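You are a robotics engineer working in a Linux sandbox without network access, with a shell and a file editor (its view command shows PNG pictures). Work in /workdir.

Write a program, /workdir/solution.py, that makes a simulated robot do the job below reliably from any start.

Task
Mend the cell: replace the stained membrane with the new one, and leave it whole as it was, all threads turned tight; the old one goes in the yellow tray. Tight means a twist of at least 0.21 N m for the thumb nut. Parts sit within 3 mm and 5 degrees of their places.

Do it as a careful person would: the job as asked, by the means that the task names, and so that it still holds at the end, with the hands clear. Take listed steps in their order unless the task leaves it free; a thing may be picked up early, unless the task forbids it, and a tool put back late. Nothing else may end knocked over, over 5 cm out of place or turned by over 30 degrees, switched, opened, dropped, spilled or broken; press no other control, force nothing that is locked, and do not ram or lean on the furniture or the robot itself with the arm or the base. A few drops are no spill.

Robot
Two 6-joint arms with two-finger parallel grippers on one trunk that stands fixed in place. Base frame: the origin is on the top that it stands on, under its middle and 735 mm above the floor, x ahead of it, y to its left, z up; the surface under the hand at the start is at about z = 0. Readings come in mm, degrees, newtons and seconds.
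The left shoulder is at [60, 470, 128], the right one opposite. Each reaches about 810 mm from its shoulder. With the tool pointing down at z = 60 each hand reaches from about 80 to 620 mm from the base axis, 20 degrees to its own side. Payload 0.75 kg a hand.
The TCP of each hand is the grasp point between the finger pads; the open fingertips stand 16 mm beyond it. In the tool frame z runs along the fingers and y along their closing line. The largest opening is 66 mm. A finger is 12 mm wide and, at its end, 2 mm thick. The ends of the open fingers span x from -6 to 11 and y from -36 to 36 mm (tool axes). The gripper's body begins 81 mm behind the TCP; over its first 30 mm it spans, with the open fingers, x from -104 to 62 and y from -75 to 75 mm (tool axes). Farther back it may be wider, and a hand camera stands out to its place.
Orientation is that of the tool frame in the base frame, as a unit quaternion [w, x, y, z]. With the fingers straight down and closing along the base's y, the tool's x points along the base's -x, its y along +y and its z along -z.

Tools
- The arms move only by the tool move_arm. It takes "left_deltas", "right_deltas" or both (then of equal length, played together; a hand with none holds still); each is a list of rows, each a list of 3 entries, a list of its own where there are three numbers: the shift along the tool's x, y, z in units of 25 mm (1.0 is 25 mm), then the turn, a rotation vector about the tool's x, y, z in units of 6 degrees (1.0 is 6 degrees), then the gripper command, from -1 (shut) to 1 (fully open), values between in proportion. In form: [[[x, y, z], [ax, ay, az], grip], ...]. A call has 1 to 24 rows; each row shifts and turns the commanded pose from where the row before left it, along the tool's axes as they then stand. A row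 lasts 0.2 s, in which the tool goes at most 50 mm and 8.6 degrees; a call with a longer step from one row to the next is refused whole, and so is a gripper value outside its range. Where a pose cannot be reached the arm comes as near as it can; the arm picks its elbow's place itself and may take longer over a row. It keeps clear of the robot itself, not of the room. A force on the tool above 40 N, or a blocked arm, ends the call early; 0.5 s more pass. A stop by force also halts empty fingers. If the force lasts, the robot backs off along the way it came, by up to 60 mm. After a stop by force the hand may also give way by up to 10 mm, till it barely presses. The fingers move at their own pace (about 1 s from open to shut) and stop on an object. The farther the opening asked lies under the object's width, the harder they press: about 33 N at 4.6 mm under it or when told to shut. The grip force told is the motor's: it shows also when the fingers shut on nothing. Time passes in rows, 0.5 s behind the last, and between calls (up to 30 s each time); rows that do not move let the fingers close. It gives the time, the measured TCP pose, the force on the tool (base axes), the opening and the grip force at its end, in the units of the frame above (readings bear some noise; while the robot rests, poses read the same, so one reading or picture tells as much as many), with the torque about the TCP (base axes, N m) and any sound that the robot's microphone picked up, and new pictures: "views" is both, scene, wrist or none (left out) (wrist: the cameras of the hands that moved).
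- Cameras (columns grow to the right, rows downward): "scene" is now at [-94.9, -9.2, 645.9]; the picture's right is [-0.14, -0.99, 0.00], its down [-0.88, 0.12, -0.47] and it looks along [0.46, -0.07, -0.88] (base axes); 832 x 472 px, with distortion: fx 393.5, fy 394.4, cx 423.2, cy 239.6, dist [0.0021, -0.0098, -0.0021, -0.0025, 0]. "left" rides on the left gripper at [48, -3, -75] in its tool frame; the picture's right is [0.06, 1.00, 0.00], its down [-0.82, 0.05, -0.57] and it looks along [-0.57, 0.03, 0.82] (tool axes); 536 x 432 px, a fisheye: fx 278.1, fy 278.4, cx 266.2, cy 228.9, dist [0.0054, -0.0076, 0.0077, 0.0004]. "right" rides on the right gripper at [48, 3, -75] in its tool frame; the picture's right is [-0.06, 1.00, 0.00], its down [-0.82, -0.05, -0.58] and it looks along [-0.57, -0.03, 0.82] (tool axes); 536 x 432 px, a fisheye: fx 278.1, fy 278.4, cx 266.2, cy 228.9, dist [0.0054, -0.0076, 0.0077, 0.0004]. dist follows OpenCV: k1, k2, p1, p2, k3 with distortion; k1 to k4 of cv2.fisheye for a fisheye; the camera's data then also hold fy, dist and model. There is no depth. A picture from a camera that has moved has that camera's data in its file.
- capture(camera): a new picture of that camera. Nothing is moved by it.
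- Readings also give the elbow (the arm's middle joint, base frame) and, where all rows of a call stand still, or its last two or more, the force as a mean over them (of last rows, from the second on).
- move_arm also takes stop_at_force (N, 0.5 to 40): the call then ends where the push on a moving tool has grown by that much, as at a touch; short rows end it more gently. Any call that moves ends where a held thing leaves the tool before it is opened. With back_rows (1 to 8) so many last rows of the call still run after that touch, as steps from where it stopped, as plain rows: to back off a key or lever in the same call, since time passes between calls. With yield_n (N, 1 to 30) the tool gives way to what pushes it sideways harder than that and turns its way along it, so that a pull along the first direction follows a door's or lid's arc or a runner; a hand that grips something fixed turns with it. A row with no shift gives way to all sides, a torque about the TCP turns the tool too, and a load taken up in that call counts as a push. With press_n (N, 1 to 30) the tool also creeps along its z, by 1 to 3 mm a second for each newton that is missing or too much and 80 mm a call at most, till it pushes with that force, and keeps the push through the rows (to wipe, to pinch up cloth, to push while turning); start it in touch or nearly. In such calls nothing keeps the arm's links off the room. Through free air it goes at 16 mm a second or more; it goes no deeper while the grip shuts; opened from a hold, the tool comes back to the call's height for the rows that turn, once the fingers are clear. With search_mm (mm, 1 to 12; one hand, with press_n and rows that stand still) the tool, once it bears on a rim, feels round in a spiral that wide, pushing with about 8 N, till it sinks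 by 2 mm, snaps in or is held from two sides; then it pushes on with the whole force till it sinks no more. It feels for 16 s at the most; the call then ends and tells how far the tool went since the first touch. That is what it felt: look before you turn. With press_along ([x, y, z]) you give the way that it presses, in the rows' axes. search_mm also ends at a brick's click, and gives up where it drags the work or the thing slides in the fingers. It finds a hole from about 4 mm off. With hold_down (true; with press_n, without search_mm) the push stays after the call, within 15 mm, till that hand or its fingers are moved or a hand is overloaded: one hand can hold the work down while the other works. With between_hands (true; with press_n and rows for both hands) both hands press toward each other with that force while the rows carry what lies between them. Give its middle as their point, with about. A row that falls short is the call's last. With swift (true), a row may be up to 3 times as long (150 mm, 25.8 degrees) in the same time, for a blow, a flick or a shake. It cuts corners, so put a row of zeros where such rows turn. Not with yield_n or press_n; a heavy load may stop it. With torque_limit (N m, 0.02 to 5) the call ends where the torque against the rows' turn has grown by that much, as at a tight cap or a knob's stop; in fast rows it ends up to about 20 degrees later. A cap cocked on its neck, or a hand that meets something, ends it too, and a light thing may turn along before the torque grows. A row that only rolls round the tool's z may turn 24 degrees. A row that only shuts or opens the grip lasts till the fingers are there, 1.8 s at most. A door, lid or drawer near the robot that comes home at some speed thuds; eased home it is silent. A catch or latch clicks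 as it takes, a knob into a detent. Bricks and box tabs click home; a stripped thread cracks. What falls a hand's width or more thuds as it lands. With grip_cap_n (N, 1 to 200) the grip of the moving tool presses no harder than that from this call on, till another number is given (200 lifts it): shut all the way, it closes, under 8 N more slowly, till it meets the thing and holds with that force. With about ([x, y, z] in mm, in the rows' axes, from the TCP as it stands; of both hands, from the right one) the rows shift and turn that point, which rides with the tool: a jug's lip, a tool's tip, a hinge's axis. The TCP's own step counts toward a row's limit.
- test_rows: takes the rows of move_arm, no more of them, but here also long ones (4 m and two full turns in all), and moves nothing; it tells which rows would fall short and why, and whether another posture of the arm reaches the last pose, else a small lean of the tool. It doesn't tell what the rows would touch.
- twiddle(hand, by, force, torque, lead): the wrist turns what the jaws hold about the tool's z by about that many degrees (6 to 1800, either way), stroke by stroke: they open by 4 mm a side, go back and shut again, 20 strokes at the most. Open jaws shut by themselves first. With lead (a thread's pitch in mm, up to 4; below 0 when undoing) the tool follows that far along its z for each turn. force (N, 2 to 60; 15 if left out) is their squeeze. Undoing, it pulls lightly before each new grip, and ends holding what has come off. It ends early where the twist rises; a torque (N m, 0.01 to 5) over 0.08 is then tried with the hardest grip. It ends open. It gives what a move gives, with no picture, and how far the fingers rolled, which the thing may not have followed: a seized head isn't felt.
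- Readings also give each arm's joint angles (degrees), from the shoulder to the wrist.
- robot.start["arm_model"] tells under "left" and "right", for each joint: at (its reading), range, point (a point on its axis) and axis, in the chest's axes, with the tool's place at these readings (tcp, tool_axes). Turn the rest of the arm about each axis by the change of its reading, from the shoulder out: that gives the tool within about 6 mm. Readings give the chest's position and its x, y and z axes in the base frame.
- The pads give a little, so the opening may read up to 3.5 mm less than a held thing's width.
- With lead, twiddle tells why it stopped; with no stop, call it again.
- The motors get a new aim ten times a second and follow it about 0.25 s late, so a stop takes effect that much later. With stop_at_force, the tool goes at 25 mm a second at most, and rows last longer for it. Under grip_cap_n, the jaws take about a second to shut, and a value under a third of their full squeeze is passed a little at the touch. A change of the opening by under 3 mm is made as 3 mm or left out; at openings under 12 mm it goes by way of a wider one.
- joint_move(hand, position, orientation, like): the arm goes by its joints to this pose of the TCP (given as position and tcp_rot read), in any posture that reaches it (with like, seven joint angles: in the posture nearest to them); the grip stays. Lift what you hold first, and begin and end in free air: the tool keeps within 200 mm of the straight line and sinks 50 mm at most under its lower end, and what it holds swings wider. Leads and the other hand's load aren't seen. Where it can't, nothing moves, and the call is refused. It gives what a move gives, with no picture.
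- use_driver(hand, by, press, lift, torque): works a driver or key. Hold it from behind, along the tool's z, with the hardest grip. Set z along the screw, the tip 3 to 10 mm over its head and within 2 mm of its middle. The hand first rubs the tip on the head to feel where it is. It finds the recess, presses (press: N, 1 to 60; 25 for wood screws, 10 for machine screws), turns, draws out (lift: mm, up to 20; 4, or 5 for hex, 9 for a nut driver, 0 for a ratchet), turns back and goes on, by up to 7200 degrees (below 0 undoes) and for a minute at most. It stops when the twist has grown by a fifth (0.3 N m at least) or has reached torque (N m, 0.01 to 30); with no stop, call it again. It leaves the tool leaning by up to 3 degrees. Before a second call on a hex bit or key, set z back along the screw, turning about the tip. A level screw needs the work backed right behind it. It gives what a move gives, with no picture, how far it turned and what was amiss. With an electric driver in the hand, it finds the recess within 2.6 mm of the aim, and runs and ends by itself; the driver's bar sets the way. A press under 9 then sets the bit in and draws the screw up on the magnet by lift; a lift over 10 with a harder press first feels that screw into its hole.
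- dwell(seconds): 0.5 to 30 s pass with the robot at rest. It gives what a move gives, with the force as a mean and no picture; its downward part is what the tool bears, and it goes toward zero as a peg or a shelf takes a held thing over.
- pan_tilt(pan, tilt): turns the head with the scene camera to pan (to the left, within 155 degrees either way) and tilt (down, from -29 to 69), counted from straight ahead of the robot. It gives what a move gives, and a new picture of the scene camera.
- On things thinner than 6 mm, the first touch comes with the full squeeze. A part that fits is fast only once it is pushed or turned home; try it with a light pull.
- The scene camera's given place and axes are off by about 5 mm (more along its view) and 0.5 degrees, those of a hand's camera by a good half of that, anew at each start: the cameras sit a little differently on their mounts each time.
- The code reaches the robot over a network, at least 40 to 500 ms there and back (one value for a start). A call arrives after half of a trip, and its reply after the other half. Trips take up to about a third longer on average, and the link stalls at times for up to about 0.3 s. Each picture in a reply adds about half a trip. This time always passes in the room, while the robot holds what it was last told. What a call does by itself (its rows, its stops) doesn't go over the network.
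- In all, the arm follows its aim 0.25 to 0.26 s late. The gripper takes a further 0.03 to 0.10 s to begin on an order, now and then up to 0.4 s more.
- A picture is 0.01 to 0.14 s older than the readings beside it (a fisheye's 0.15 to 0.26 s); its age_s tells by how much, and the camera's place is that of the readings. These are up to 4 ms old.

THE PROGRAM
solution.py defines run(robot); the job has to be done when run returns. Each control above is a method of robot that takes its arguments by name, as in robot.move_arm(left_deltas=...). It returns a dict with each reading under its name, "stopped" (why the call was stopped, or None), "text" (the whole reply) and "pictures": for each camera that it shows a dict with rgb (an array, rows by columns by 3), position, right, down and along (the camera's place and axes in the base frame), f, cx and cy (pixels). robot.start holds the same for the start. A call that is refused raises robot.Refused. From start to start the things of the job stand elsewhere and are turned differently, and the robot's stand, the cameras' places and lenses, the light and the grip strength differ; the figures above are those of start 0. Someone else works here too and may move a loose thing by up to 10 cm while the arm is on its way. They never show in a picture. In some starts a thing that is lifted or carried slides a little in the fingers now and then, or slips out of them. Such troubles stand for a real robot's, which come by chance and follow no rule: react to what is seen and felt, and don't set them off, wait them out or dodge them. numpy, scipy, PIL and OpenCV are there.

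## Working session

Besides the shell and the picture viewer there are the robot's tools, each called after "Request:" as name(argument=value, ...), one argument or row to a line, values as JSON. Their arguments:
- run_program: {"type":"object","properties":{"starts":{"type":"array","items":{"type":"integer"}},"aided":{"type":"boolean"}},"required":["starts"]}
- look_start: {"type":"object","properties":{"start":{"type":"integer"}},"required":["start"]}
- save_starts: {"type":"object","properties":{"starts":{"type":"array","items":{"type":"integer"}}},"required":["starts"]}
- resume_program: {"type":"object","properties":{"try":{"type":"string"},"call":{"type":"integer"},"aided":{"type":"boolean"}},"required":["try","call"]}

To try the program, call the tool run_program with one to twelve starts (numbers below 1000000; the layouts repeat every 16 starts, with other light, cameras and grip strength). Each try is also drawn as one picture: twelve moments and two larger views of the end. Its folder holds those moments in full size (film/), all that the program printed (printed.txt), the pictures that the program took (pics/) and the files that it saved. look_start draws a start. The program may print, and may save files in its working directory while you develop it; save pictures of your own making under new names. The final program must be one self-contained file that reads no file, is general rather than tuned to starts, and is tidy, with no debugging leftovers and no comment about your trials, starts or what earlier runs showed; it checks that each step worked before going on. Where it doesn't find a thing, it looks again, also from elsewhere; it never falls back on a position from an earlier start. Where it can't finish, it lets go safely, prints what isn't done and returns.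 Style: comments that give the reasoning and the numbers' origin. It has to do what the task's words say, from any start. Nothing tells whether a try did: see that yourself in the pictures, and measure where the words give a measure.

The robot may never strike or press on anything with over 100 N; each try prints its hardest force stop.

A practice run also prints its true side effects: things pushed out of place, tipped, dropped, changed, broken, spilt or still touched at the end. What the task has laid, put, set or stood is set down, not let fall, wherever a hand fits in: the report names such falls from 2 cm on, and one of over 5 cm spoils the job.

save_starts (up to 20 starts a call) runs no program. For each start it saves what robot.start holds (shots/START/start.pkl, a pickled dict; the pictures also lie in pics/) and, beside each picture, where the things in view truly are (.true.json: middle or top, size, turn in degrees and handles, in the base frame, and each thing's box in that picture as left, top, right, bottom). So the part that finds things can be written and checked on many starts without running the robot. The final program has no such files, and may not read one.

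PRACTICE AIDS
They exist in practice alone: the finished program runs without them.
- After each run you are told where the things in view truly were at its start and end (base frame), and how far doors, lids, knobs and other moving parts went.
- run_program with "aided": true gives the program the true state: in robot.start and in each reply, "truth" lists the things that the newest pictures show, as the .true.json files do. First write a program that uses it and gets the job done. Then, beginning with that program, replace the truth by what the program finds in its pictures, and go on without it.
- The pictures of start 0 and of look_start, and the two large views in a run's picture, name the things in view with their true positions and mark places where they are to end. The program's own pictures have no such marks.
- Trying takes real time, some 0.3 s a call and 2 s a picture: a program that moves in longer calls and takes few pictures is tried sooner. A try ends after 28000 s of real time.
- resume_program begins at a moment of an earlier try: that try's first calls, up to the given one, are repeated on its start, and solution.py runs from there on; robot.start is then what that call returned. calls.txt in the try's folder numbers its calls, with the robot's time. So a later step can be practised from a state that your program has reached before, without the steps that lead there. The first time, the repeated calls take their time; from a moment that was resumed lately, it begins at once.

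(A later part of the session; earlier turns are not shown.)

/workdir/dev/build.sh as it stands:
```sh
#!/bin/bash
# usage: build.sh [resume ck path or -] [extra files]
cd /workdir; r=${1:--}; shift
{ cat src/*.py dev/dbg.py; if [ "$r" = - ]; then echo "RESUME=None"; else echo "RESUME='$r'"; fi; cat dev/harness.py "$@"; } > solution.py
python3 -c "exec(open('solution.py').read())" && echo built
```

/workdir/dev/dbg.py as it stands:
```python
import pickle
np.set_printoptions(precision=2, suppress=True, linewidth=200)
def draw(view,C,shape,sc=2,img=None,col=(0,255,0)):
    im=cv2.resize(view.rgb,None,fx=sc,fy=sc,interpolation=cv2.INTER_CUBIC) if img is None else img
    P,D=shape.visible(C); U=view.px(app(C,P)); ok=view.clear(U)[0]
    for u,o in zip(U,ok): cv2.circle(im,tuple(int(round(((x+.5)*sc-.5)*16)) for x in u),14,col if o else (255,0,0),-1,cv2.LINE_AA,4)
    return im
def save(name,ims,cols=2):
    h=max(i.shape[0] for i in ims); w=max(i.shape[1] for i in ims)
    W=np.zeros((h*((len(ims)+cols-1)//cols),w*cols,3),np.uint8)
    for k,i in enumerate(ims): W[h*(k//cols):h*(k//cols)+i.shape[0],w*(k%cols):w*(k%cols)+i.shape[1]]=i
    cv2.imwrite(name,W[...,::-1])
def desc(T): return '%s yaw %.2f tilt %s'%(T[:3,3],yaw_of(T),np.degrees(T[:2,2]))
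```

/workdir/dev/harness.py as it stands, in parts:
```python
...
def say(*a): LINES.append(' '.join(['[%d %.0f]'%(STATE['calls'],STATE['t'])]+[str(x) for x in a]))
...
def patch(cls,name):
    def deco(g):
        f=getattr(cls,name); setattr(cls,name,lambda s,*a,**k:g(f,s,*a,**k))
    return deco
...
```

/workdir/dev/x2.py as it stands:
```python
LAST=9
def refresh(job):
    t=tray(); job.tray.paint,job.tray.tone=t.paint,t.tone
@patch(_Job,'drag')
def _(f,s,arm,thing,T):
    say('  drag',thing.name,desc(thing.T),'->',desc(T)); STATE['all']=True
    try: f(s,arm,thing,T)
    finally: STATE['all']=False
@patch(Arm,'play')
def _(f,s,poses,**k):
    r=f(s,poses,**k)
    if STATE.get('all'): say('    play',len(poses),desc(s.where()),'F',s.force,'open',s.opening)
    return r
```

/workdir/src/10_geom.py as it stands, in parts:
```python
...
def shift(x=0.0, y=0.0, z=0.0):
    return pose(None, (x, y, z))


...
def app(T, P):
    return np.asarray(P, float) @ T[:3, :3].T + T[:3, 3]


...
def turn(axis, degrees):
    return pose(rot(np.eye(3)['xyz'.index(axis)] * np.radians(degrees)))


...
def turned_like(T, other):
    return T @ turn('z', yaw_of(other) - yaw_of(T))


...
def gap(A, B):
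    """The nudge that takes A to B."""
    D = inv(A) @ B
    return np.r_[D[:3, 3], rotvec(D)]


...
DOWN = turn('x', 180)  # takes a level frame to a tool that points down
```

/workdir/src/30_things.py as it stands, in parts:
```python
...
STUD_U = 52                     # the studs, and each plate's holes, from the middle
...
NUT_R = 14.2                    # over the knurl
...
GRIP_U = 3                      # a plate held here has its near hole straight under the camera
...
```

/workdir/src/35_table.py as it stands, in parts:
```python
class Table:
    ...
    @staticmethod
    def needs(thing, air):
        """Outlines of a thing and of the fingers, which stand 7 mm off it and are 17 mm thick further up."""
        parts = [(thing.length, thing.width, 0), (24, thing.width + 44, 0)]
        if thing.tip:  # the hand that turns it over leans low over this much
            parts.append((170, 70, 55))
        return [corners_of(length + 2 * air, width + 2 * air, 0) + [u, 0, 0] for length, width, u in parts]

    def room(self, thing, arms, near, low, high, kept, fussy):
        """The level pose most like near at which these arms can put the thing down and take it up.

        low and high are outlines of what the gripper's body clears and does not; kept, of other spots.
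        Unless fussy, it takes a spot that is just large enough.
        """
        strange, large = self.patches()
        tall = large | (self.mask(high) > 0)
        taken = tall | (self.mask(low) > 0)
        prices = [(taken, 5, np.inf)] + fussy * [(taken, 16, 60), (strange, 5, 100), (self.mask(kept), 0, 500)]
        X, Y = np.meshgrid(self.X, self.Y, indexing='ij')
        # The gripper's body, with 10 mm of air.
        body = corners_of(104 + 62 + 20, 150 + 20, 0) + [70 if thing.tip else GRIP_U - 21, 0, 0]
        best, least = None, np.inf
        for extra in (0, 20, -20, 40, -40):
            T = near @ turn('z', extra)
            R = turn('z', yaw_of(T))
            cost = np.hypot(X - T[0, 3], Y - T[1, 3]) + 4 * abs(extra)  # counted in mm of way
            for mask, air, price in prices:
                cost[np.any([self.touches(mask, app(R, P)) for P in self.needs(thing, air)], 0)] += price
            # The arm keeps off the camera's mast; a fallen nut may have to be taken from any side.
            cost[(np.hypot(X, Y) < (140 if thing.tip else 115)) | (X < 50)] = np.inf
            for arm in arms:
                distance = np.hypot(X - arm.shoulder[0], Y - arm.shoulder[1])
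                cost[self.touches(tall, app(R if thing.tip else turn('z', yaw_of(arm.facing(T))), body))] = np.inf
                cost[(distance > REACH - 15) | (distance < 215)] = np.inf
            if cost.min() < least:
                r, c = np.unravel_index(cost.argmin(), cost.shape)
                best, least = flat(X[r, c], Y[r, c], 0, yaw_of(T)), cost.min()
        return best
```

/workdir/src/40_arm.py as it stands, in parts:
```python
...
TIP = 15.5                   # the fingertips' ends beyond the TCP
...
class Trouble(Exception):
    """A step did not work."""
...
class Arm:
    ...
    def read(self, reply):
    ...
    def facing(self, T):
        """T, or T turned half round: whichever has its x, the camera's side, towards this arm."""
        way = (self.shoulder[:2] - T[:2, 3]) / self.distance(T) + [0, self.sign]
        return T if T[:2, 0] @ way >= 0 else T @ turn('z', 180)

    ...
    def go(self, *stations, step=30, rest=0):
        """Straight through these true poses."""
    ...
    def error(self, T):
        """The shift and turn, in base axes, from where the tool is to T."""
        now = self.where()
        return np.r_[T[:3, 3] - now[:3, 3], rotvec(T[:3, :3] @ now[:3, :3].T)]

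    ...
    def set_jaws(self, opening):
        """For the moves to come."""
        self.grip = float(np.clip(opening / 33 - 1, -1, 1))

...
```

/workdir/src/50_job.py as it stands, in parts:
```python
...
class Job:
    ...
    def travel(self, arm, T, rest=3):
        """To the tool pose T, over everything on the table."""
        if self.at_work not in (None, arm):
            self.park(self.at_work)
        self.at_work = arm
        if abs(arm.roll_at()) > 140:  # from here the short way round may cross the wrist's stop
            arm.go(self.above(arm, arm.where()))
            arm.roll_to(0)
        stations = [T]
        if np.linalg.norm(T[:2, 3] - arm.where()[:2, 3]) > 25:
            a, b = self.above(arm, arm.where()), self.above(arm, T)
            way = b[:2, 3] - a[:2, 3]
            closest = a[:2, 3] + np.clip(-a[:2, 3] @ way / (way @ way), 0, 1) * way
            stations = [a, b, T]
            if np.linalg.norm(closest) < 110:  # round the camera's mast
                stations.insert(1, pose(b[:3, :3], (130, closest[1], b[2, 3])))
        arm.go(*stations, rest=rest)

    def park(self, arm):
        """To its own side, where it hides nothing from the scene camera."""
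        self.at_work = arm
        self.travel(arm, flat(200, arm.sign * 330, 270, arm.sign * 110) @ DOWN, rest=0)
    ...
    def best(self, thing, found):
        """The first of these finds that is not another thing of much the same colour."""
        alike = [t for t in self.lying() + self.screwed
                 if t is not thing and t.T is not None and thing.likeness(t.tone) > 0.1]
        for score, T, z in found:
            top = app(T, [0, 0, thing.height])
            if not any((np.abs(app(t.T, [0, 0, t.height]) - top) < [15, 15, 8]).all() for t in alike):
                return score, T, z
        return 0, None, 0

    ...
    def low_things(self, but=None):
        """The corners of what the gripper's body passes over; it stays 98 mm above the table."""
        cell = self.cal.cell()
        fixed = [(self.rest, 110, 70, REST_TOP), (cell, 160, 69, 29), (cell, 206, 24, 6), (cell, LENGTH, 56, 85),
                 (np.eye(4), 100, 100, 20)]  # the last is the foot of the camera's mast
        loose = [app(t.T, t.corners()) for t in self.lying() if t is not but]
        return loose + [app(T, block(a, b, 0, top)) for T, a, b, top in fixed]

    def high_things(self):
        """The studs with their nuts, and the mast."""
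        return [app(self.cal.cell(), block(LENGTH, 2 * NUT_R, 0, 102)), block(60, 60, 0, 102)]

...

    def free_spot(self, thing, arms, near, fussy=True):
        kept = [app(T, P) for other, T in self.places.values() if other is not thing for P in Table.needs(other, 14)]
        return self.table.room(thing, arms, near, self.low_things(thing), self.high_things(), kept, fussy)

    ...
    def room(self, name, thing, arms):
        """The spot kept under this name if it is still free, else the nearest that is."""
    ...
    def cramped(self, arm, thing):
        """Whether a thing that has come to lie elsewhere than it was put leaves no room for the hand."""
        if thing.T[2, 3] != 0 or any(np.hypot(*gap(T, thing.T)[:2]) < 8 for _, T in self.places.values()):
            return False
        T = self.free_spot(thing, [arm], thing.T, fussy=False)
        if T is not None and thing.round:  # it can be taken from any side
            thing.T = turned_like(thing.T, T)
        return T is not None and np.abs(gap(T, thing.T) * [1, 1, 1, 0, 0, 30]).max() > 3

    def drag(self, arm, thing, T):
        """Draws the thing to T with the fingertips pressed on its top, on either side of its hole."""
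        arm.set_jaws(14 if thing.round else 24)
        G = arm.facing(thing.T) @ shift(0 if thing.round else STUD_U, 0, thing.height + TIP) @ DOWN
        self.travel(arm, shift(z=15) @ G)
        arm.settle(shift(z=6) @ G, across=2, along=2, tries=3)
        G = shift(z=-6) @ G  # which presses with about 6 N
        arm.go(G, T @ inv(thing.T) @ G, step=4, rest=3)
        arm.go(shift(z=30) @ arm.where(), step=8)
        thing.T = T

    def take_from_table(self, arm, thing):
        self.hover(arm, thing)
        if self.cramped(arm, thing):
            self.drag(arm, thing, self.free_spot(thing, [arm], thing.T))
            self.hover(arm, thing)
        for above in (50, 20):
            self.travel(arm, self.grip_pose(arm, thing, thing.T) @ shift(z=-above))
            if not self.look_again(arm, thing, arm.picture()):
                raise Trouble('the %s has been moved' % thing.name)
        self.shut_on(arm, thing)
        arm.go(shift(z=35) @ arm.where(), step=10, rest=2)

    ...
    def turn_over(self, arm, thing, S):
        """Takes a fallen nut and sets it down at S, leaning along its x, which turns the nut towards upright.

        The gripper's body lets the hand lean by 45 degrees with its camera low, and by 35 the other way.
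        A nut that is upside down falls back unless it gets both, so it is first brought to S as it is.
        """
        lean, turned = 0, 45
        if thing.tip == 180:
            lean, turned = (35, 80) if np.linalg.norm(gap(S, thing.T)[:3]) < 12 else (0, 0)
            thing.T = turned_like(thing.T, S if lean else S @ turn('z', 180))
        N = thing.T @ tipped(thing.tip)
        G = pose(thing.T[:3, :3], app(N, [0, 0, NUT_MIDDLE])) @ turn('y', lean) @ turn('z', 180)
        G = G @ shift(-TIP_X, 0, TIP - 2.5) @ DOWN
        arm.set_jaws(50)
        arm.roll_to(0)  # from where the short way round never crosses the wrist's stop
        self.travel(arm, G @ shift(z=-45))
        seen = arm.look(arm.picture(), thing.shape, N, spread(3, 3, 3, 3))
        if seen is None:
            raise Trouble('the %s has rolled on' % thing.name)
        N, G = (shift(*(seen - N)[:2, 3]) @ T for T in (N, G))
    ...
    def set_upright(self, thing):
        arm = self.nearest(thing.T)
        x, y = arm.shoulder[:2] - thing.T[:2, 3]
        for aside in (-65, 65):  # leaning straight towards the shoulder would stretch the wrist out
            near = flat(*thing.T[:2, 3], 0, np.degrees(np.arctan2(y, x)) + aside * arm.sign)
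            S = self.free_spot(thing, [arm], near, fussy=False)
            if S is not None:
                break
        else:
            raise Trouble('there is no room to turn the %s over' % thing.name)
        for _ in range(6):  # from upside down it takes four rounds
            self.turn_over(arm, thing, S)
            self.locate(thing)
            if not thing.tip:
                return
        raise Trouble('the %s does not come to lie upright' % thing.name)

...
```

```bash
cd /workdir; d=$(ls -d runs/* | tail -1); echo $d; grep "lies [12][0-9]\|turn_over\|PRINT\|False\|STOP\|TEXT\|jaws 0" $d/log.txt | cut -c1-140 | head -40; dev/build.sh 017_start9/ck_s_158.pkl dev/x4.py
```

```text
runs/025_start5
[104 220]     lies 20.3 [204.13  70.64   0.  ] yaw 0.02 tilt [0. 0.] 180 true [202.0, 70.0] z0.0 yaw -56.0 tilt 180
[104 220]     lies 20.6 [204.34  70.37   0.  ] yaw 0.02 tilt [0. 0.] 180 true [202.0, 70.0] z0.0 yaw -56.0 tilt 180
[104 220]     lies 20.4 [204.33  70.28   0.  ] yaw 0.01 tilt [0. 0.] 180 true [202.0, 70.0] z0.0 yaw -56.0 tilt 180
[104 220]     lies 20.5 [204.2   70.62   0.  ] yaw 0.03 tilt [0. 0.] 180 true [202.0, 70.0] z0.0 yaw -56.0 tilt 180
[104 220]     lies 20.0 [259.08 -63.31  85.  ] yaw 0.01 tilt [0. 0.] 0 true [260.0, -67.0] z85.0 yaw -90.0 tilt 0
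[104 220]     lies 21.1 [260.16 -65.41  85.  ] yaw -0.01 tilt [0. 0.] 0 true [260.0, -67.0] z85.0 yaw -90.0 tilt 0
[104 220]     lies 10.8 [254.76 -52.55  95.5 ] yaw -0.02 tilt [0. 0.] 0 true [260.0, -67.0] z85.0 yaw -90.0 tilt 0
[104 220]     lies 11.2 [249.01 -37.15  95.5 ] yaw 0.11 tilt [0. 0.] 0 true [260.0, -67.0] z85.0 yaw -90.0 tilt 0
[104 220]     lies 11.0 [251.08 -41.66  95.5 ] yaw 0.04 tilt [0. 0.] 0 true [260.0, -67.0] z85.0 yaw -90.0 tilt 0
[106 252]     lies 23.0 [203.81  70.39   0.  ] yaw 0.01 tilt [0. 0.] 180 true [202.0, 70.0] z0.0 yaw -56.0 tilt 180
[106 252]     lies 11.7 [203.91  72.53   0.  ] yaw 37.29 tilt [0. 0.] 46 true [202.0, 70.0] z0.0 yaw -56.0 tilt 180
[106 252]     lies 22.9 [203.85  70.21   0.  ] yaw -0.02 tilt [0. 0.] 180 true [202.0, 70.0] z0.0 yaw -56.0 tilt 180
[106 252]     lies 21.1 [259.96 -64.42  85.  ] yaw 0.03 tilt [0. 0.] 0 true [260.0, -67.0] z85.0 yaw -90.0 tilt 0
[106 252]     lies 23.9 [261.08 -68.2   85.  ] yaw -0.00 tilt [0. 0.] 0 true [260.0, -67.0] z85.0 yaw -90.0 tilt 0
[106 252]   turn_over 180 [203.81  70.39   0.  ] yaw 89.68 tilt [0. 0.]
[110 285] STOPPED stopped in row 2 (left hand): the force on the tool passed its limit at 55 N (the readings are from after the stop); the c
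[110 285] PRINT Trouble stopped in row 2 (left hand): the force on the tool passed its limit at 55 N (the readings are from after the stop);
[114 292]     lies 23.8 [203.66  70.15   0.  ] yaw 0.02 tilt [0. 0.] 180 true [202.0, 70.0] z0.0 yaw -56.0 tilt 180
[114 292]     lies 23.7 [203.75  70.2    0.  ] yaw 0.03 tilt [0. 0.] 180 true [202.0, 70.0] z0.0 yaw -56.0 tilt 180
[114 292]     lies 23.8 [203.77  70.29   0.  ] yaw 0.04 tilt [0. 0.] 180 true [202.0, 70.0] z0.0 yaw -56.0 tilt 180
[116 306]     lies 23.8 [203.74  70.42   0.  ] yaw 0.03 tilt [0. 0.] 180 true [202.0, 70.0] z0.0 yaw -56.0 tilt 180
[116 306]     lies 23.8 [203.82  70.49   0.  ] yaw 0.04 tilt [0. 0.] 180 true [202.0, 70.0] z0.0 yaw -56.0 tilt 180
[116 306]   turn_over 180 [203.74  70.42   0.  ] yaw -135.23 tilt [0. 0.]
[120 327] STOPPED stopped in row 2 (left hand): the force on the tool passed its limit at 56 N (the readings are from after the stop); the c
[120 327] PRINT Trouble stopped in row 2 (left hand): the force on the tool passed its limit at 56 N (the readings are from after the stop);
[124 333]     lies 23.2 [203.48  70.22   0.  ] yaw 0.03 tilt [0. 0.] 180 true [202.0, 70.0] z0.0 yaw -56.0 tilt 180
[124 333]     lies 23.2 [203.57  70.33   0.  ] yaw 0.04 tilt [0. 0.] 180 true [202.0, 70.0] z0.0 yaw -56.0 tilt 180
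[124 333]     lies 23.2 [203.58  70.27   0.  ] yaw 0.03 tilt [0. 0.] 180 true [202.0, 70.0] z0.0 yaw -56.0 tilt 180
[126 346]     lies 23.9 [203.71  70.04   0.  ] yaw 0.02 tilt [0. 0.] 180 true [202.0, 70.0] z0.0 yaw -56.0 tilt 180
[126 346]     lies 24.0 [203.78  70.08   0.  ] yaw 0.03 tilt [0. 0.] 180 true [202.0, 70.0] z0.0 yaw -56.0 tilt 180
[126 346]   turn_over 180 [203.78  70.08   0.  ] yaw -135.24 tilt [0. 0.]
[130 367] STOPPED stopped in row 2 (left hand): the force on the tool passed its limit at 53 N (the readings are from after the stop); the c
[130 367] PRINT Trouble stopped in row 2 (left hand): the force on the tool passed its limit at 53 N (the readings are from after the stop);
[148 411]   jaws 0 -> 26.4 32.6 at [210.9 184.5  22.3] F [-0.1 -1.1  0.7] Mz 0.07
[161 437] PRINT done
built
```

Request:
resume_program(
  try="017_start9",
  call=158,
  aided=true,
)

```text
start 9: the program ran to its end; ended at 811 s after 109 calls; force stops 0; side effects: none; picture: runs/026_start9/film.png
truly, at the start (base frame, mm): new membrane middle [306.0, 328.0, 21.0], turned -112.0 degrees; seal frame middle [310.0, 35.0, 51.0], turned -90.0 degrees; feed spacer middle [310.0, 35.0, 57.0], turned -90.0 degrees; cover block middle [310.0, 35.0, 69.0], turned -90.0 degrees; clamp plate middle [310.0, 35.0, 81.0], turned -90.0 degrees; thumb nut middle [310.0, 87.0, 93.0], turned -90.0 degrees; thumb nut middle [310.0, -17.0, 93.0], turned -90.0 degrees; stained membrane middle [310.0, 35.0, 45.0], turned -90.0 degrees; yellow tray inside top [197.0, 75.0, 4.0], turned -94.0 degrees; cell leaflet middle [504.0, 35.0, 133.0], turned -90.0 degrees; tray middle [197.0, 75.0, 14.0], turned -94.0 degrees; membrane rest middle [306.0, 328.0, 9.0],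 turned -112.0 degrees; model leaflet middle [620.0, -291.0, 133.0], turned 0.0 degrees; box leaflet middle [620.0, 361.0, 133.0], turned -180.0 degrees; oxygen stem middle [318.0, -500.0, 53.0], turned 90.0 degrees; oxygen stem middle [382.0, -500.0, 53.0], turned 90.0 degrees
truly, at the end (base frame, mm): new membrane middle [306.0, 328.0, 21.0], turned -112.0 degrees; seal frame middle [310.0, 35.0, 51.0], turned -90.0 degrees; feed spacer middle [310.0, 35.0, 57.0], turned -90.0 degrees; cover block middle [310.0, 35.0, 69.0], turned -90.0 degrees; clamp plate middle [310.0, 35.0, 81.0], turned -90.0 degrees; thumb nut middle [208.0, -55.0, 9.0], turned -123.0 degrees; thumb nut middle [389.0, -155.0, 9.0], turned -151.0 degrees; stained membrane middle [310.0, 35.0, 45.0], turned -90.0 degrees; yellow tray inside top [197.0, 75.0, 4.0], turned -94.0 degrees; oxygen stem middle [255.0, -500.0, 53.0], turned 90.0 degrees; oxygen stem middle [318.0, -500.0, 53.0], turned 90.0 degrees; membrane rest middle [306.0, 328.0, 9.0], turned -112.0 degrees; oxygen stem middle [382.0, -500.0, 53.0], turned 90.0 degrees; spacer tube middle [252.0, -580.0, 44.0], turned 0.0 degrees; spacer tube middle [301.0, -580.0, 44.0], turned 0.0 degrees; oxygen stem middle [445.0, -500.0, 53.0], turned 90.0 degrees
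truly, parts that move: brown sample box right front ear turns from 90 (shut) to 0 (open) degrees: -0 at the start, -0 to -0 on the way, -0 at the end; brown sample box inner wall turns from 90 (shut) to 0 (open) degrees: 0 at the start, 0 to 0 on the way, 0 at the end
turn_over 180 [341. 201.] 172
turn_over 180 [193. 245.] 189
turn_over 90 [197. 249.] 206
turn_over 46 [194. 243.] 225
[267 810] done
```

```bash
cd /workdir; d=$(ls -d runs/* | tail -1); echo $d; grep "lies [12][0-9]\|turn_over\|PRINT\|False\|STOP\|TEXT\|jaws 0\|spot" $d/log.txt | cut -c1-140 | head -40
```

```text
runs/026_start9
[168 411]   spot second thumb nut 0.67 (0.45) [337.7 201.4  -0.6] yaw 0.0 z 0 true [342.0, 201.0] z0.0 yaw -84.0 tilt 180
[170 416]     lies 25.5 [340.96 201.22   0.  ] yaw 0.03 tilt [0. 0.] 180 true [342.0, 201.0] z0.0 yaw -84.0 tilt 180
[172 434]     lies 23.5 [340.93 201.05   0.  ] yaw 0.02 tilt [0. 0.] 180 true [342.0, 201.0] z0.0 yaw -84.0 tilt 180
[172 434]     lies 10.6 [308.28 144.49  17.  ] yaw -89.15 tilt [0. 0.] 46 true [342.0, 201.0] z0.0 yaw -84.0 tilt 180
[172 434]   turn_over 180 [340.93 201.05   0.  ] yaw 89.38 tilt [0. 0.]
[178 465]   jaws 0 -> 26.5 32.8 at [340.2 199.   17.8] F [-1.5  1.3  0.8] Mz -0.01
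[187 487]     lies 24.5 [192.04 245.43   0.  ] yaw 0.02 tilt [0. 0.] 180 true [194.0, 240.0] z0.0 yaw -83.0 tilt 180
[187 487]     lies 24.2 [192.07 245.59   0.  ] yaw 0.04 tilt [0. 0.] 180 true [194.0, 240.0] z0.0 yaw -83.0 tilt 180
[187 487]     lies 24.5 [192.1  245.54   0.  ] yaw 0.03 tilt [0. 0.] 180 true [194.0, 240.0] z0.0 yaw -83.0 tilt 180
[189 506]     lies 25.2 [192.51 244.55   0.  ] yaw 0.02 tilt [0. 0.] 180 true [194.0, 240.0] z0.0 yaw -83.0 tilt 180
[189 506]     lies 25.1 [192.53 244.7    0.  ] yaw 0.04 tilt [0. 0.] 180 true [194.0, 240.0] z0.0 yaw -83.0 tilt 180
[189 506]   turn_over 180 [192.51 244.55   0.  ] yaw -108.75 tilt [0. 0.]
[195 538]   jaws 0 -> 26.5 32.8 at [194.9 251.5  15.4] F [-1.   0.6  4.1] Mz -0.01
[204 561]     lies 17.7 [196.29 249.32   0.  ] yaw -106.60 tilt [0. 0.] 90 true [199.0, 247.0] z-5.0 yaw 164.0 tilt 90
[204 561]     lies 18.0 [196.41 249.19   0.  ] yaw -106.48 tilt [0. 0.] 90 true [199.0, 247.0] z-5.0 yaw 164.0 tilt 90
[204 561]     lies 17.5 [195.91 249.12   0.  ] yaw -109.10 tilt [0. 0.] 90 true [199.0, 247.0] z-5.0 yaw 164.0 tilt 90
[206 582]     lies 14.9 [196.56 248.58   0.  ] yaw -107.18 tilt [0. 0.] 90 true [199.0, 247.0] z-5.0 yaw 164.0 tilt 90
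[206 582]     lies 14.8 [196.6  248.32   0.  ] yaw -107.18 tilt [0. 0.] 90 true [199.0, 247.0] z-5.0 yaw 164.0 tilt 90
[206 582]     lies 14.8 [196.76 248.61   0.  ] yaw -106.83 tilt [0. 0.] 90 true [199.0, 247.0] z-5.0 yaw 164.0 tilt 90
[206 582]   turn_over 90 [196.56 248.58   0.  ] yaw -107.18 tilt [0. 0.]
[214 621]   jaws 0 -> 26.5 32.9 at [196.  245.   27.5] F [-0.6  0.3  0.7] Mz 0.04
[223 642]     lies 22.7 [193.23 244.78   0.  ] yaw -109.26 tilt [0. 0.] 46 true [196.0, 241.0] z-8.0 yaw -153.0 tilt 48
[223 642]     lies 22.5 [193.09 244.72   0.  ] yaw -109.77 tilt [0. 0.] 46 true [196.0, 241.0] z-8.0 yaw -153.0 tilt 48
[223 642]     lies 22.4 [193.22 244.98   0.  ] yaw -109.69 tilt [0. 0.] 46 true [196.0, 241.0] z-8.0 yaw -153.0 tilt 48
[225 663]     lies 19.5 [193.77 243.1    0.  ] yaw -107.68 tilt [0. 0.] 46 true [196.0, 241.0] z-8.0 yaw -153.0 tilt 48
[225 663]     lies 19.9 [193.58 243.12   0.  ] yaw -109.59 tilt [0. 0.] 46 true [196.0, 241.0] z-8.0 yaw -153.0 tilt 48
[225 663]     lies 19.2 [193.7  243.42   0.  ] yaw -109.41 tilt [0. 0.] 46 true [196.0, 241.0] z-8.0 yaw -153.0 tilt 48
[225 663]   turn_over 46 [193.58 243.12   0.  ] yaw -109.59 tilt [0. 0.]
[231 696]   jaws 0 -> 26.5 32.7 at [192.9 239.7  26.8] F [-0.4 -2.1  0. ] Mz 0.12
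[240 718]     lies 17.4 [194.57 244.87   0.  ] yaw 0.03 tilt [0. 0.] 0 true [196.0, 239.0] z0.0 yaw -141.0 tilt 0
[240 718]     lies 17.3 [194.62 245.08   0.  ] yaw 0.01 tilt [0. 0.] 0 true [196.0, 239.0] z0.0 yaw -141.0 tilt 0
[242 737]     lies 20.1 [194.84 243.38   0.  ] yaw 0.02 tilt [0. 0.] 0 true [196.0, 239.0] z0.0 yaw -141.0 tilt 0
[242 737]     lies 20.2 [194.89 243.6    0.  ] yaw 0.00 tilt [0. 0.] 0 true [196.0, 239.0] z0.0 yaw -141.0 tilt 0
[242 737]     lies 20.1 [194.75 243.34   0.  ] yaw 0.03 tilt [0. 0.] 0 true [196.0, 239.0] z0.0 yaw -141.0 tilt 0
[244 756]   spot second thumb nut 0.66 (0.12) [195.3 242.5   0.1] yaw -0.0 z 0 true [196.0, 239.0] z0.0 yaw -141.0 tilt 0
[251 771]   jaws 0 -> 26.5 33.2 at [196.4 242.1  22.4] F [-0.6 -2.9  0. ] Mz 0.06
[260 792]   settle False 3 err [ 0.7 -1.8  4.1] [-0.5  0.  -0.1] trim [ 0.6 -0.6 -0. ] [-0.1 -0.1  0.1]
[267 810] PRINT done
```

```bash
cd /workdir; sed -n '/^\[106 252\]   turn_over/,/^\[111 /p' runs/025_start5/log.txt | cut -c1-200; sed -n '/^\[160 /,/^\[169 /p' runs/026_start9/log.txt | cut -c1-140 | head -30; sed -n '/^\[256 /,$p' runs/026_start9/log.txt | cut -c1-170
```

```text
[106 252]   turn_over 180 [203.81  70.39   0.  ] yaw 89.68 tilt [0. 0.]
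[107 279]     play 1 [203.9  96.2 133.4] axis [ 0. -0. -1.] q [69. 10. 96.  0. 75. -0.] F [-1.6  3.3 -0.4] open 50.2
[107 279]   roll -21 -> 0.5 at [203.9  96.2 133.4] F [-1.6  3.3 -0.4] Mz -0.09 open 50.2
[108 283]     play 17 [203.7  66.2  85.9] axis [ 0.01 -0.03 -1.  ] q [ 70.  17.  95.   0.  67. -64.] F [-3.8  9.  34.8] open 47.5
[109 283]   look thing OK q 0.69 n 72 chi 1 [ 1.8  0.1 -1.9] [-0.3 -0.5  0. ] [205.1  71.5  18.9]
[110 285] STOPPED stopped in row 2 (left hand): the force on the tool passed its limit at 55 N (the readings are from after the stop); the commanded pose is now the measured one
[110 285] PRINT Trouble stopped in row 2 (left hand): the force on the tool passed its limit at 55 N (the readings are from after the stop); the commanded pose is now the measured one
[110 285] RECOVER after 
[111 287]   jaws 62.2 -> 60.1 0.0 at [198.4  70.3  86.4] F [-3.1  5.9  6.3] Mz 0.19
[256 780]   measure second thumb nut OK q 0.73 m 0.00 [0.4 0.  0.1] [ 0.3 -1.3  0. ] at [203.7 -48.7  27.7] true [207.0, -51.0] z25.0 yaw -124.0 tilt 1
[260 792]   settle False 3 err [ 0.7 -1.8  4.1] [-0.5  0.  -0.1] trim [ 0.6 -0.6 -0. ] [-0.1 -0.1  0.1]
[262 799]   lower 2 [-1.7 -0.4  2.1] [-0.4  0.6 -0.1] F [-0.9  5.5  1.7]
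[264 802]   jaws 38 -> 38.4 0.0 at [204.4 -53.2  24.1] F [ 1.1 -5.3  1.3] Mz 0.01
[266 805]   look thing OK q 0.78 n 50 chi 1 [-0.4 -0.1  0.6] [ 0.  -0.2  0. ] [204.3 -54.    0.3]
[267 810] PRINT done
```

View /workdir/runs/025_start5/film.png

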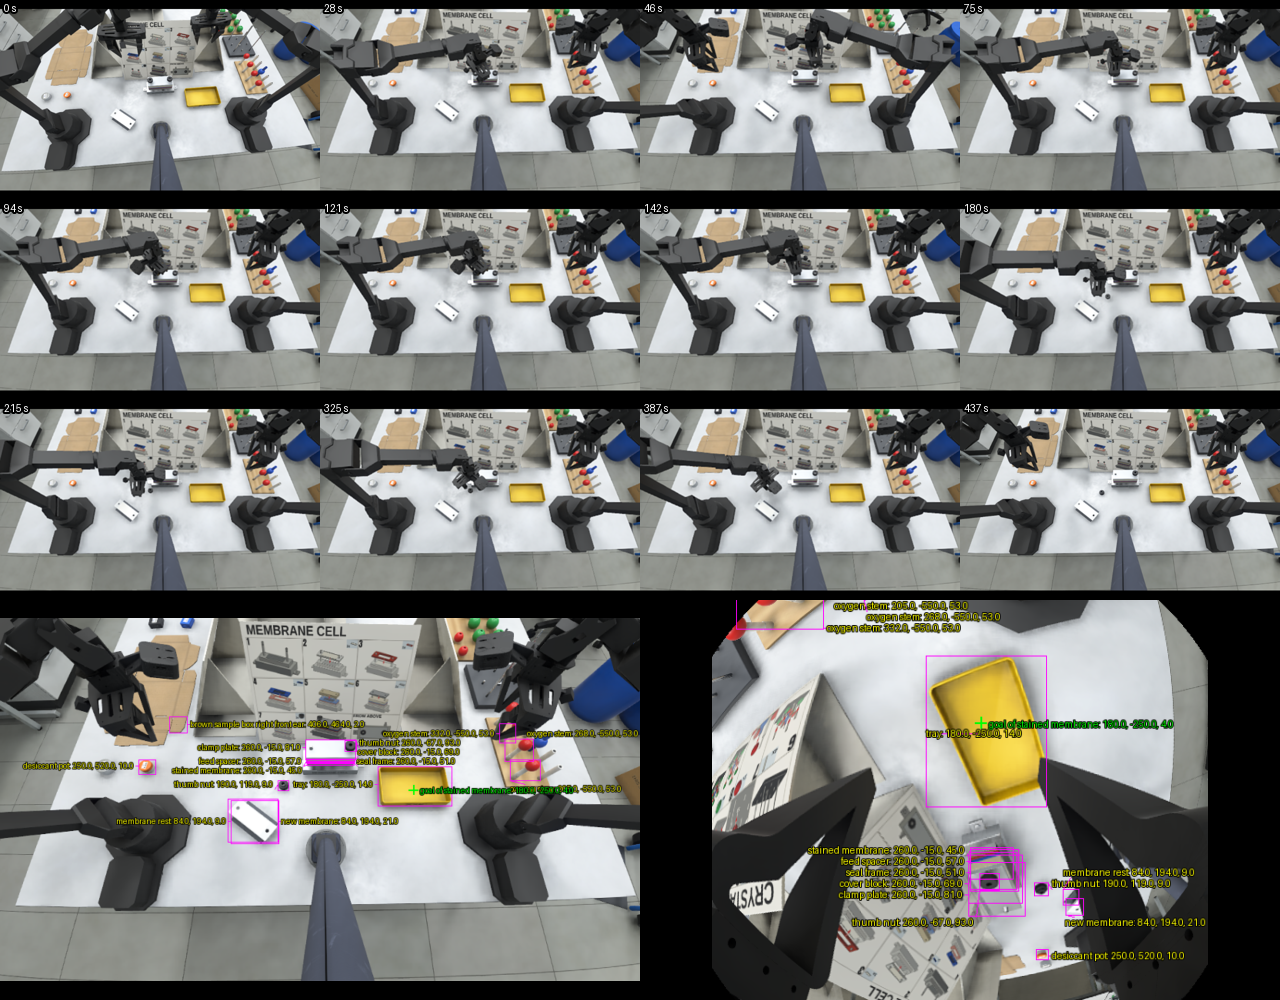

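```bash
cd /workdir; python3 - <<'EOF'
p='src/35_table.py'; s=open(p).read()
s=s.replace("    def needs(thing, air):","    def needs(thing, air, leaning=False):")
s=s.replace("        if thing.tip:  # the hand that turns it over leans low over this much\n","        if leaning:  # such a hand is low over this much\n")
s=s.replace("def room(self, thing, arms, near, low, high, kept, fussy):","def room(self, thing, arms, near, low, high, kept, fussy=True, leaning=False):")
s=s.replace("        Unless fussy, it takes a spot that is just large enough.\n","        Unless fussy, it takes a spot that is just large enough. A leaning hand leans along the pose's x.\n")
s=s.replace("[70 if thing.tip else GRIP_U - 21, 0, 0]","[70 if leaning else GRIP_U - 21, 0, 0]")
s=s.replace("for P in self.needs(thing, air)], 0)]","for P in self.needs(thing, air, leaning)], 0)]")
s=s.replace("(140 if thing.tip else 115)","(140 if leaning else 115)")
s=s.replace("app(R if thing.tip else","app(R if leaning else")
open(p,'w').write(s)

p='src/50_job.py'; s=open(p).read()
s=s.replace("def free_spot(self, thing, arms, near, fussy=True):","def free_spot(self, thing, arms, near, **options):")
s=s.replace("self.low_things(thing), self.high_things(), kept, fussy)","self.low_things(thing), self.high_things(), kept, **options)")
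s=s.replace("        if T is not None and thing.round:  # it can be taken from any side\n","        if T is not None and thing.round and not thing.tip % 180:  # it can be taken from any side\n")
old=s[s.index("    def drag(self"):s.index("        self.travel(arm, shift(z=15) @ G)")]
new='''    def drag(self, arm, thing):
        """Draws the thing to a free spot with the fingertips pressed on its top, on either side of its hole."""
        T = self.free_spot(thing, [arm], thing.T)
        top = 2 * NUT_R - 3 if thing.tip % 180 else thing.height
        arm.set_jaws(14 if thing.round else 24)
        G = arm.facing(thing.T) @ shift(0 if thing.round else STUD_U, 0, top + TIP) @ DOWN
'''
s=s.replace(old,new)
s=s.replace("            self.drag(arm, thing, self.free_spot(thing, [arm], thing.T))\n","            self.drag(arm, thing)\n")
s=s.replace('''        arm.go(*stations, rest=rest)

    def park''','''        arm.go(*stations, rest=rest)
        if rest and arm.error(T)[2] < -12:
            raise Trouble('the %s hand is held up on its way down' % arm.side)

    def park''')
s=s.replace('''        for score, T, z in found:
            top = app(T, [0, 0, thing.height])
            if not any((np.abs(app(t.T, [0, 0, t.height]) - top) < [15, 15, 8]).all() for t in alike):
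''','''        near = [25, 25, 20] if thing.round else [15, 15, 8]  # plates may lie on one another
        for score, T, z in found:
            top = app(T, [0, 0, thing.height])
            if not any((np.abs(app(t.T, [0, 0, t.height]) - top) < near).all() for t in alike):
''')
s=s.replace("S = self.free_spot(thing, [arm], near, fussy=False)\n            if S is not None","S = self.free_spot(thing, [arm], near, fussy=False, leaning=True)\n            if S is not None")
s=s.replace('''        for _ in range(6):  # from upside down it takes four rounds
            self.turn_over(arm, thing, S)
''','''        for _ in range(7):  # from upside down it takes four rounds
            if np.hypot(*gap(S, thing.T)[:2]) > 25 and self.cramped(arm, thing):
                self.drag(arm, thing)
            else:
                self.turn_over(arm, thing, S)
''')
s=s.replace('''        lean, turned = 0, 45
        if thing.tip == 180:
            lean, turned = (35, 80) if np.linalg.norm(gap(S, thing.T)[:3]) < 12 else (0, 0)
            thing.T = turned_like(thing.T, S if lean else S @ turn('z', 180))
''','''        lean, turned = 0, 45
        if thing.tip == 180 and np.hypot(*gap(S, thing.T)[:2]) < 12:
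            lean, turned, thing.T = 35, 80, turned_like(thing.T, S)
        elif thing.tip == 180:
            turned, thing.T = 0, arm.facing(thing.T) @ turn('z', 180)
''')
open(p,'w').write(s)
p='dev/x2.py'; s=open(p).read()
open('dev/x4.py','a').write('''
@patch(_Job,'drag')
def _(f,s,arm,thing):
    say('  drag',thing.name,thing.tip,desc(thing.T)); _print('drag',thing.tip,thing.T[:2,3].round()); STATE['all']=True
    try: f(s,arm,thing)
    finally: STATE['all']=False
''')
EOF
sed -n '/def cramped/,/def take_from_table/p' src/50_job.py; dev/build.sh 017_start5/ck_f_100.pkl dev/x4.py
```

```text
    def cramped(self, arm, thing):
        """Whether a thing that has come to lie elsewhere than it was put leaves no room for the hand."""
        if thing.T[2, 3] != 0 or any(np.hypot(*gap(T, thing.T)[:2]) < 8 for _, T in self.places.values()):
            return False
        T = self.free_spot(thing, [arm], thing.T, fussy=False)
        if T is not None and thing.round and not thing.tip % 180:  # it can be taken from any side
            thing.T = turned_like(thing.T, T)
        return T is not None and np.abs(gap(T, thing.T) * [1, 1, 1, 0, 0, 30]).max() > 3

    def drag(self, arm, thing):
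        """Draws the thing to a free spot with the fingertips pressed on its top, on either side of its hole."""
        T = self.free_spot(thing, [arm], thing.T)
        top = 2 * NUT_R - 3 if thing.tip % 180 else thing.height
        arm.set_jaws(14 if thing.round else 24)
        G = arm.facing(thing.T) @ shift(0 if thing.round else STUD_U, 0, top + TIP) @ DOWN
        self.travel(arm, shift(z=15) @ G)
        arm.settle(shift(z=6) @ G, across=2, along=2, tries=3)
        G = shift(z=-6) @ G  # which presses with about 6 N
        arm.go(G, T @ inv(thing.T) @ G, step=4, rest=3)
        arm.go(shift(z=30) @ arm.where(), step=8)
        thing.T = T

    def take_from_table(self, arm, thing):
built
```

Request:
resume_program(
  try="017_start5",
  call=100,
  aided=true,
)

```text
start 5: the program ran to its end; ended at 611 s after 87 calls; force stops 3, the hardest at 46 N; side effects: none; picture: runs/027_start5/film.png
truly, at the start (base frame, mm): new membrane middle [84.0, 194.0, 21.0], turned -127.0 degrees; seal frame middle [260.0, -15.0, 51.0], turned -90.0 degrees; feed spacer middle [260.0, -15.0, 57.0], turned -90.0 degrees; cover block middle [260.0, -15.0, 69.0], turned -90.0 degrees; clamp plate middle [260.0, -15.0, 81.0], turned -90.0 degrees; thumb nut middle [260.0, 37.0, 93.0], turned -90.0 degrees; thumb nut middle [260.0, -67.0, 93.0], turned -90.0 degrees; stained membrane middle [260.0, -15.0, 45.0], turned -90.0 degrees; yellow tray inside top [180.0, -250.0, 4.0], turned -90.0 degrees; cell leaflet middle [424.0, -14.0, 133.0], turned -92.0 degrees; tray middle [180.0, -250.0, 14.0], turned -90.0 degrees; model leaflet middle [570.0, -341.0, 133.0], turned 0.0 degrees; membrane rest middle [84.0, 194.0, 9.0], turned -127.0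 degrees; oxygen stem middle [332.0, -550.0, 53.0], turned 90.0 degrees; oxygen stem middle [395.0, -550.0, 53.0], turned 90.0 degrees; oxygen stem middle [268.0, -550.0, 53.0], turned 90.0 degrees
truly, at the end (base frame, mm): new membrane middle [84.0, 194.0, 21.0], turned -127.0 degrees; seal frame middle [260.0, -15.0, 51.0], turned -90.0 degrees; feed spacer middle [260.0, -15.0, 57.0], turned -90.0 degrees; cover block middle [260.0, -15.0, 69.0], turned -90.0 degrees; clamp plate middle [260.0, -15.0, 81.0], turned -90.0 degrees; thumb nut middle [147.0, 62.0, 9.0], turned -98.0 degrees; thumb nut middle [260.0, -67.0, 93.0], turned -90.0 degrees; stained membrane middle [260.0, -15.0, 45.0], turned -90.0 degrees; yellow tray inside top [180.0, -250.0, 4.0], turned -90.0 degrees; membrane rest middle [84.0, 194.0, 9.0], turned -127.0 degrees; tray middle [180.0, -250.0, 14.0], turned -90.0 degrees; cell leaflet middle [424.0, -14.0, 133.0], turned -92.0 degrees; oxygen stem middle [205.0, -550.0, 53.0], turned 90.0 degrees; oxygen stem middle [268.0, -550.0, 53.0], turned 90.0 degrees; oxygen stem middle [332.0, -550.0, 53.0], turned 90.0 degrees; oxygen stem middle [395.0, -550.0, 53.0], turned 90.0 degrees
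drag 180 [204.  70.]
[109 276] Trouble stopped in row 4 (left hand): the force on the tool passed its limit at 44 N (the readings are from after the stop); the commanded pose is now the measured one
drag 180 [204.  71.]
drag 180 [175.  82.]
turn_over 180 [166.  84.] 135
turn_over 180 [148.  68.] 152
[158 516] Trouble stopped in row 3 (left hand): the force on the tool passed its limit at 45 N (the readings are from after the stop); the commanded pose is now the measured one
turn_over 180 [149.  68.] 168
[177 581] Trouble the fingers have missed the first thumb nut
drag 180 [149.  68.]
EXC *a,**k:g(f,s,*a,**k))
                                                          ~^^^^^^^^^^^^
  File "solution.py", line 1826, in _
    r=f(s,poses,**k)
  File "solution.py", line 821, in play
    raise Trouble(stopped)
<run_path>.Trouble: stopped in row 6 (left hand): the force on the tool passed its limit at 46 N (the readings are from after the stop); the commanded pose is now the measured one
```

```bash
cd /workdir; d=$(ls -d runs/* | tail -1); echo $d; grep "turn_over\|PRINT\|False\|STOP\|TEXT\|jaws 0\|drag" $d/log.txt | cut -c1-140 | head -40; grep -A8 "  drag" $d/log.txt | cut -c1-150 | head -20
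```

```text
runs/027_start5
[106 248]   drag first thumb nut 180 [204.01  70.49   0.  ] yaw 89.68 tilt [0. 0.]
[109 276] STOPPED stopped in row 4 (left hand): the force on the tool passed its limit at 44 N (the readings are from after the stop); the c
[109 276] PRINT Trouble stopped in row 4 (left hand): the force on the tool passed its limit at 44 N (the readings are from after the stop);
[115 303]   drag first thumb nut 180 [204.11  70.59   0.  ] yaw 89.68 tilt [0. 0.]
[119 332]   settle False 3 err [2.5 1.6 3.6] [ 0.  -0.1  0.5] trim [ 4.   2.5 -2.5] [ 0.5 -0.1  0.6]
[125 364]   drag first thumb nut 180 [175.23  82.44   0.  ] yaw 89.68 tilt [0. 0.]
[135 427]   turn_over 180 [166.26  83.61   0.  ] yaw 89.68 tilt [0. 0.]
[141 463]   jaws 0 -> 26.7 33.5 at [167.6  80.3  18.9] F [ 0.6 -2.6 -0.2] Mz -0.01
[152 495]   turn_over 180 [148.03  68.4    0.  ] yaw -135.18 tilt [0. 0.]
[158 516] STOPPED stopped in row 3 (left hand): the force on the tool passed its limit at 45 N (the readings are from after the stop); the c
[158 516] PRINT Trouble stopped in row 3 (left hand): the force on the tool passed its limit at 45 N (the readings are from after the stop);
[161 526] TEXT left hand out of reach, approached as far as the arm can: row 11 (row 11: joint 6 at its end (1 is at the shoulder); short by
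[162 527] TEXT left hand out of reach, approached as far as the arm can: row 1 (row 1: joint 6 at its end (1 is at the shoulder); short by 2
[168 550]   turn_over 180 [148.9   67.87   0.  ] yaw 44.82 tilt [0. 0.]
[176 579]   settle False 4 err [  6.2  61.1 -17.2] [ 19.4  24.1 100.3] trim [-4.3 -3.6 -4.7] [ 0.5 -0.1 -0.4]
[177 581]   jaws 0 -> 0.0 23.7 at [150.5  13.5  31.7] F [-2.7 10.3 25.6] Mz 1.17
[177 581] PRINT Trouble the fingers have missed the first thumb nut
[179 588] TEXT left hand out of reach, approached as far as the arm can: row 2 (row 2: joint 6 at its end (1 is at the shoulder); short by 4
[180 588]   drag first thumb nut 180 [149.13  68.32   0.  ] yaw 37.44 tilt [0. 0.]
[181 592] TEXT left hand out of reach, approached as far as the arm can: row 1 (row 1: joint 6 at its end (1 is at the shoulder); short by 3
[186 609]   settle False 3 err [-0.7  1.2  4.2] [-0.1 -0.   0.1] trim [-4.3 -3.6 -4.7] [ 0.5 -0.1 -0.4]
[187 611] STOPPED stopped in row 6 (left hand): the force on the tool passed its limit at 46 N (the readings are from after the stop); the c
    self.drag(arm, thing)
  File "solution.py", line 1279, in drag
[106 248]   drag first thumb nut 180 [204.01  70.49   0.  ] yaw 89.68 tilt [0. 0.]
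[107 271]     play 9 [204.1  72.8  51.2] axis [-0.  0. -1.] q [ 70.  20.  98.   0.  63. -20.] F [-0.8  1.9 10. ] open 13.5
[108 274]     play 12 [204.9  72.4  50.5] axis [ 0. -0. -1.] q [ 70.  20.  98.   0.  63. -20.] F [-5.3 15.1 14.9] open 12.9
[109 276] STOPPED stopped in row 4 (left hand): the force on the tool passed its limit at 44 N (the readings are from after the stop); the commanded p
[109 276] PRINT Trouble stopped in row 4 (left hand): the force on the tool passed its limit at 44 N (the readings are from after the stop); the comma
[109 276] RECOVER after 
[110 277]   jaws 25.5 -> 25.4 0.1 at [203.1  72.4  50.6] F [ 0.  -2.7  2.2] Mz 0.12
[113 282]     lies 22.5 [203.9   70.63   0.  ] yaw 0.01 tilt [0. 0.] 180 true [202.0, 70.0] z0.0 yaw -56.0 tilt 180
[113 282]     lies 4.4 [250.21  41.12   0.  ] yaw 0.00 tilt [0. 0.] 180 true [202.0, 70.0] z0.0 yaw -56.0 tilt 180
--
[115 303]   drag first thumb nut 180 [204.11  70.59   0.  ] yaw 89.68 tilt [0. 0.]
[116 322]     play 8 [200.9  70.6  35.3] axis [-0.01  0.01 -1.  ] q [ 70.  22.  99.   1.  61. -21.] F [-1.5  2.   3.9] open 13.9
[117 325]     play 12 [201.4  68.5  35.1] axis [-0.01 -0.01 -1.  ] q [ 70.  22.  99.   1.  60. -20.] F [-1.6  1.5  8.2] open 13.5
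[118 329]     play 12 [201.4  68.6  35.1] axis [-0.  0. -1.] q [ 70.  22.  99.   0.  61. -20.] F [-2.7 -1.   5. ] open 13.5
[119 332]     play 12 [201.6  68.9  34.9] axis [-0. -0. -1.] q [ 70.  22.  99.   0.  61. -20.] F [-2.2 -2.3  1. ] open 13.5
[119 332]   settle False 3 err [2.5 1.6 3.6] [ 0.  -0.1  0.5] trim [ 4.   2.5 -2.5] [ 0.5 -0.1  0.6]
[120 337]     play 21 [174.4  81.4  34.7] axis [ 0.02 -0.03 -1.  ] q [ 74.  18. 106.  -1.  56. -14.] F [ 6.  -7.1  8.4] open 14.5
[121 339]     play 7 [177.9  83.6  63.4] axis [ 0.02 -0.02 -1.  ] q [ 73.  15. 104.  -0.  61. -14.] F [-1.9 -1.1 -5.4] open 13.9
[123 342]     lies 25.2 [175.42  82.7    0.  ] yaw 0.02 tilt [0. 0.] 180 true [178.0, 79.0] z0.0 yaw -53.0 tilt 180
--
```

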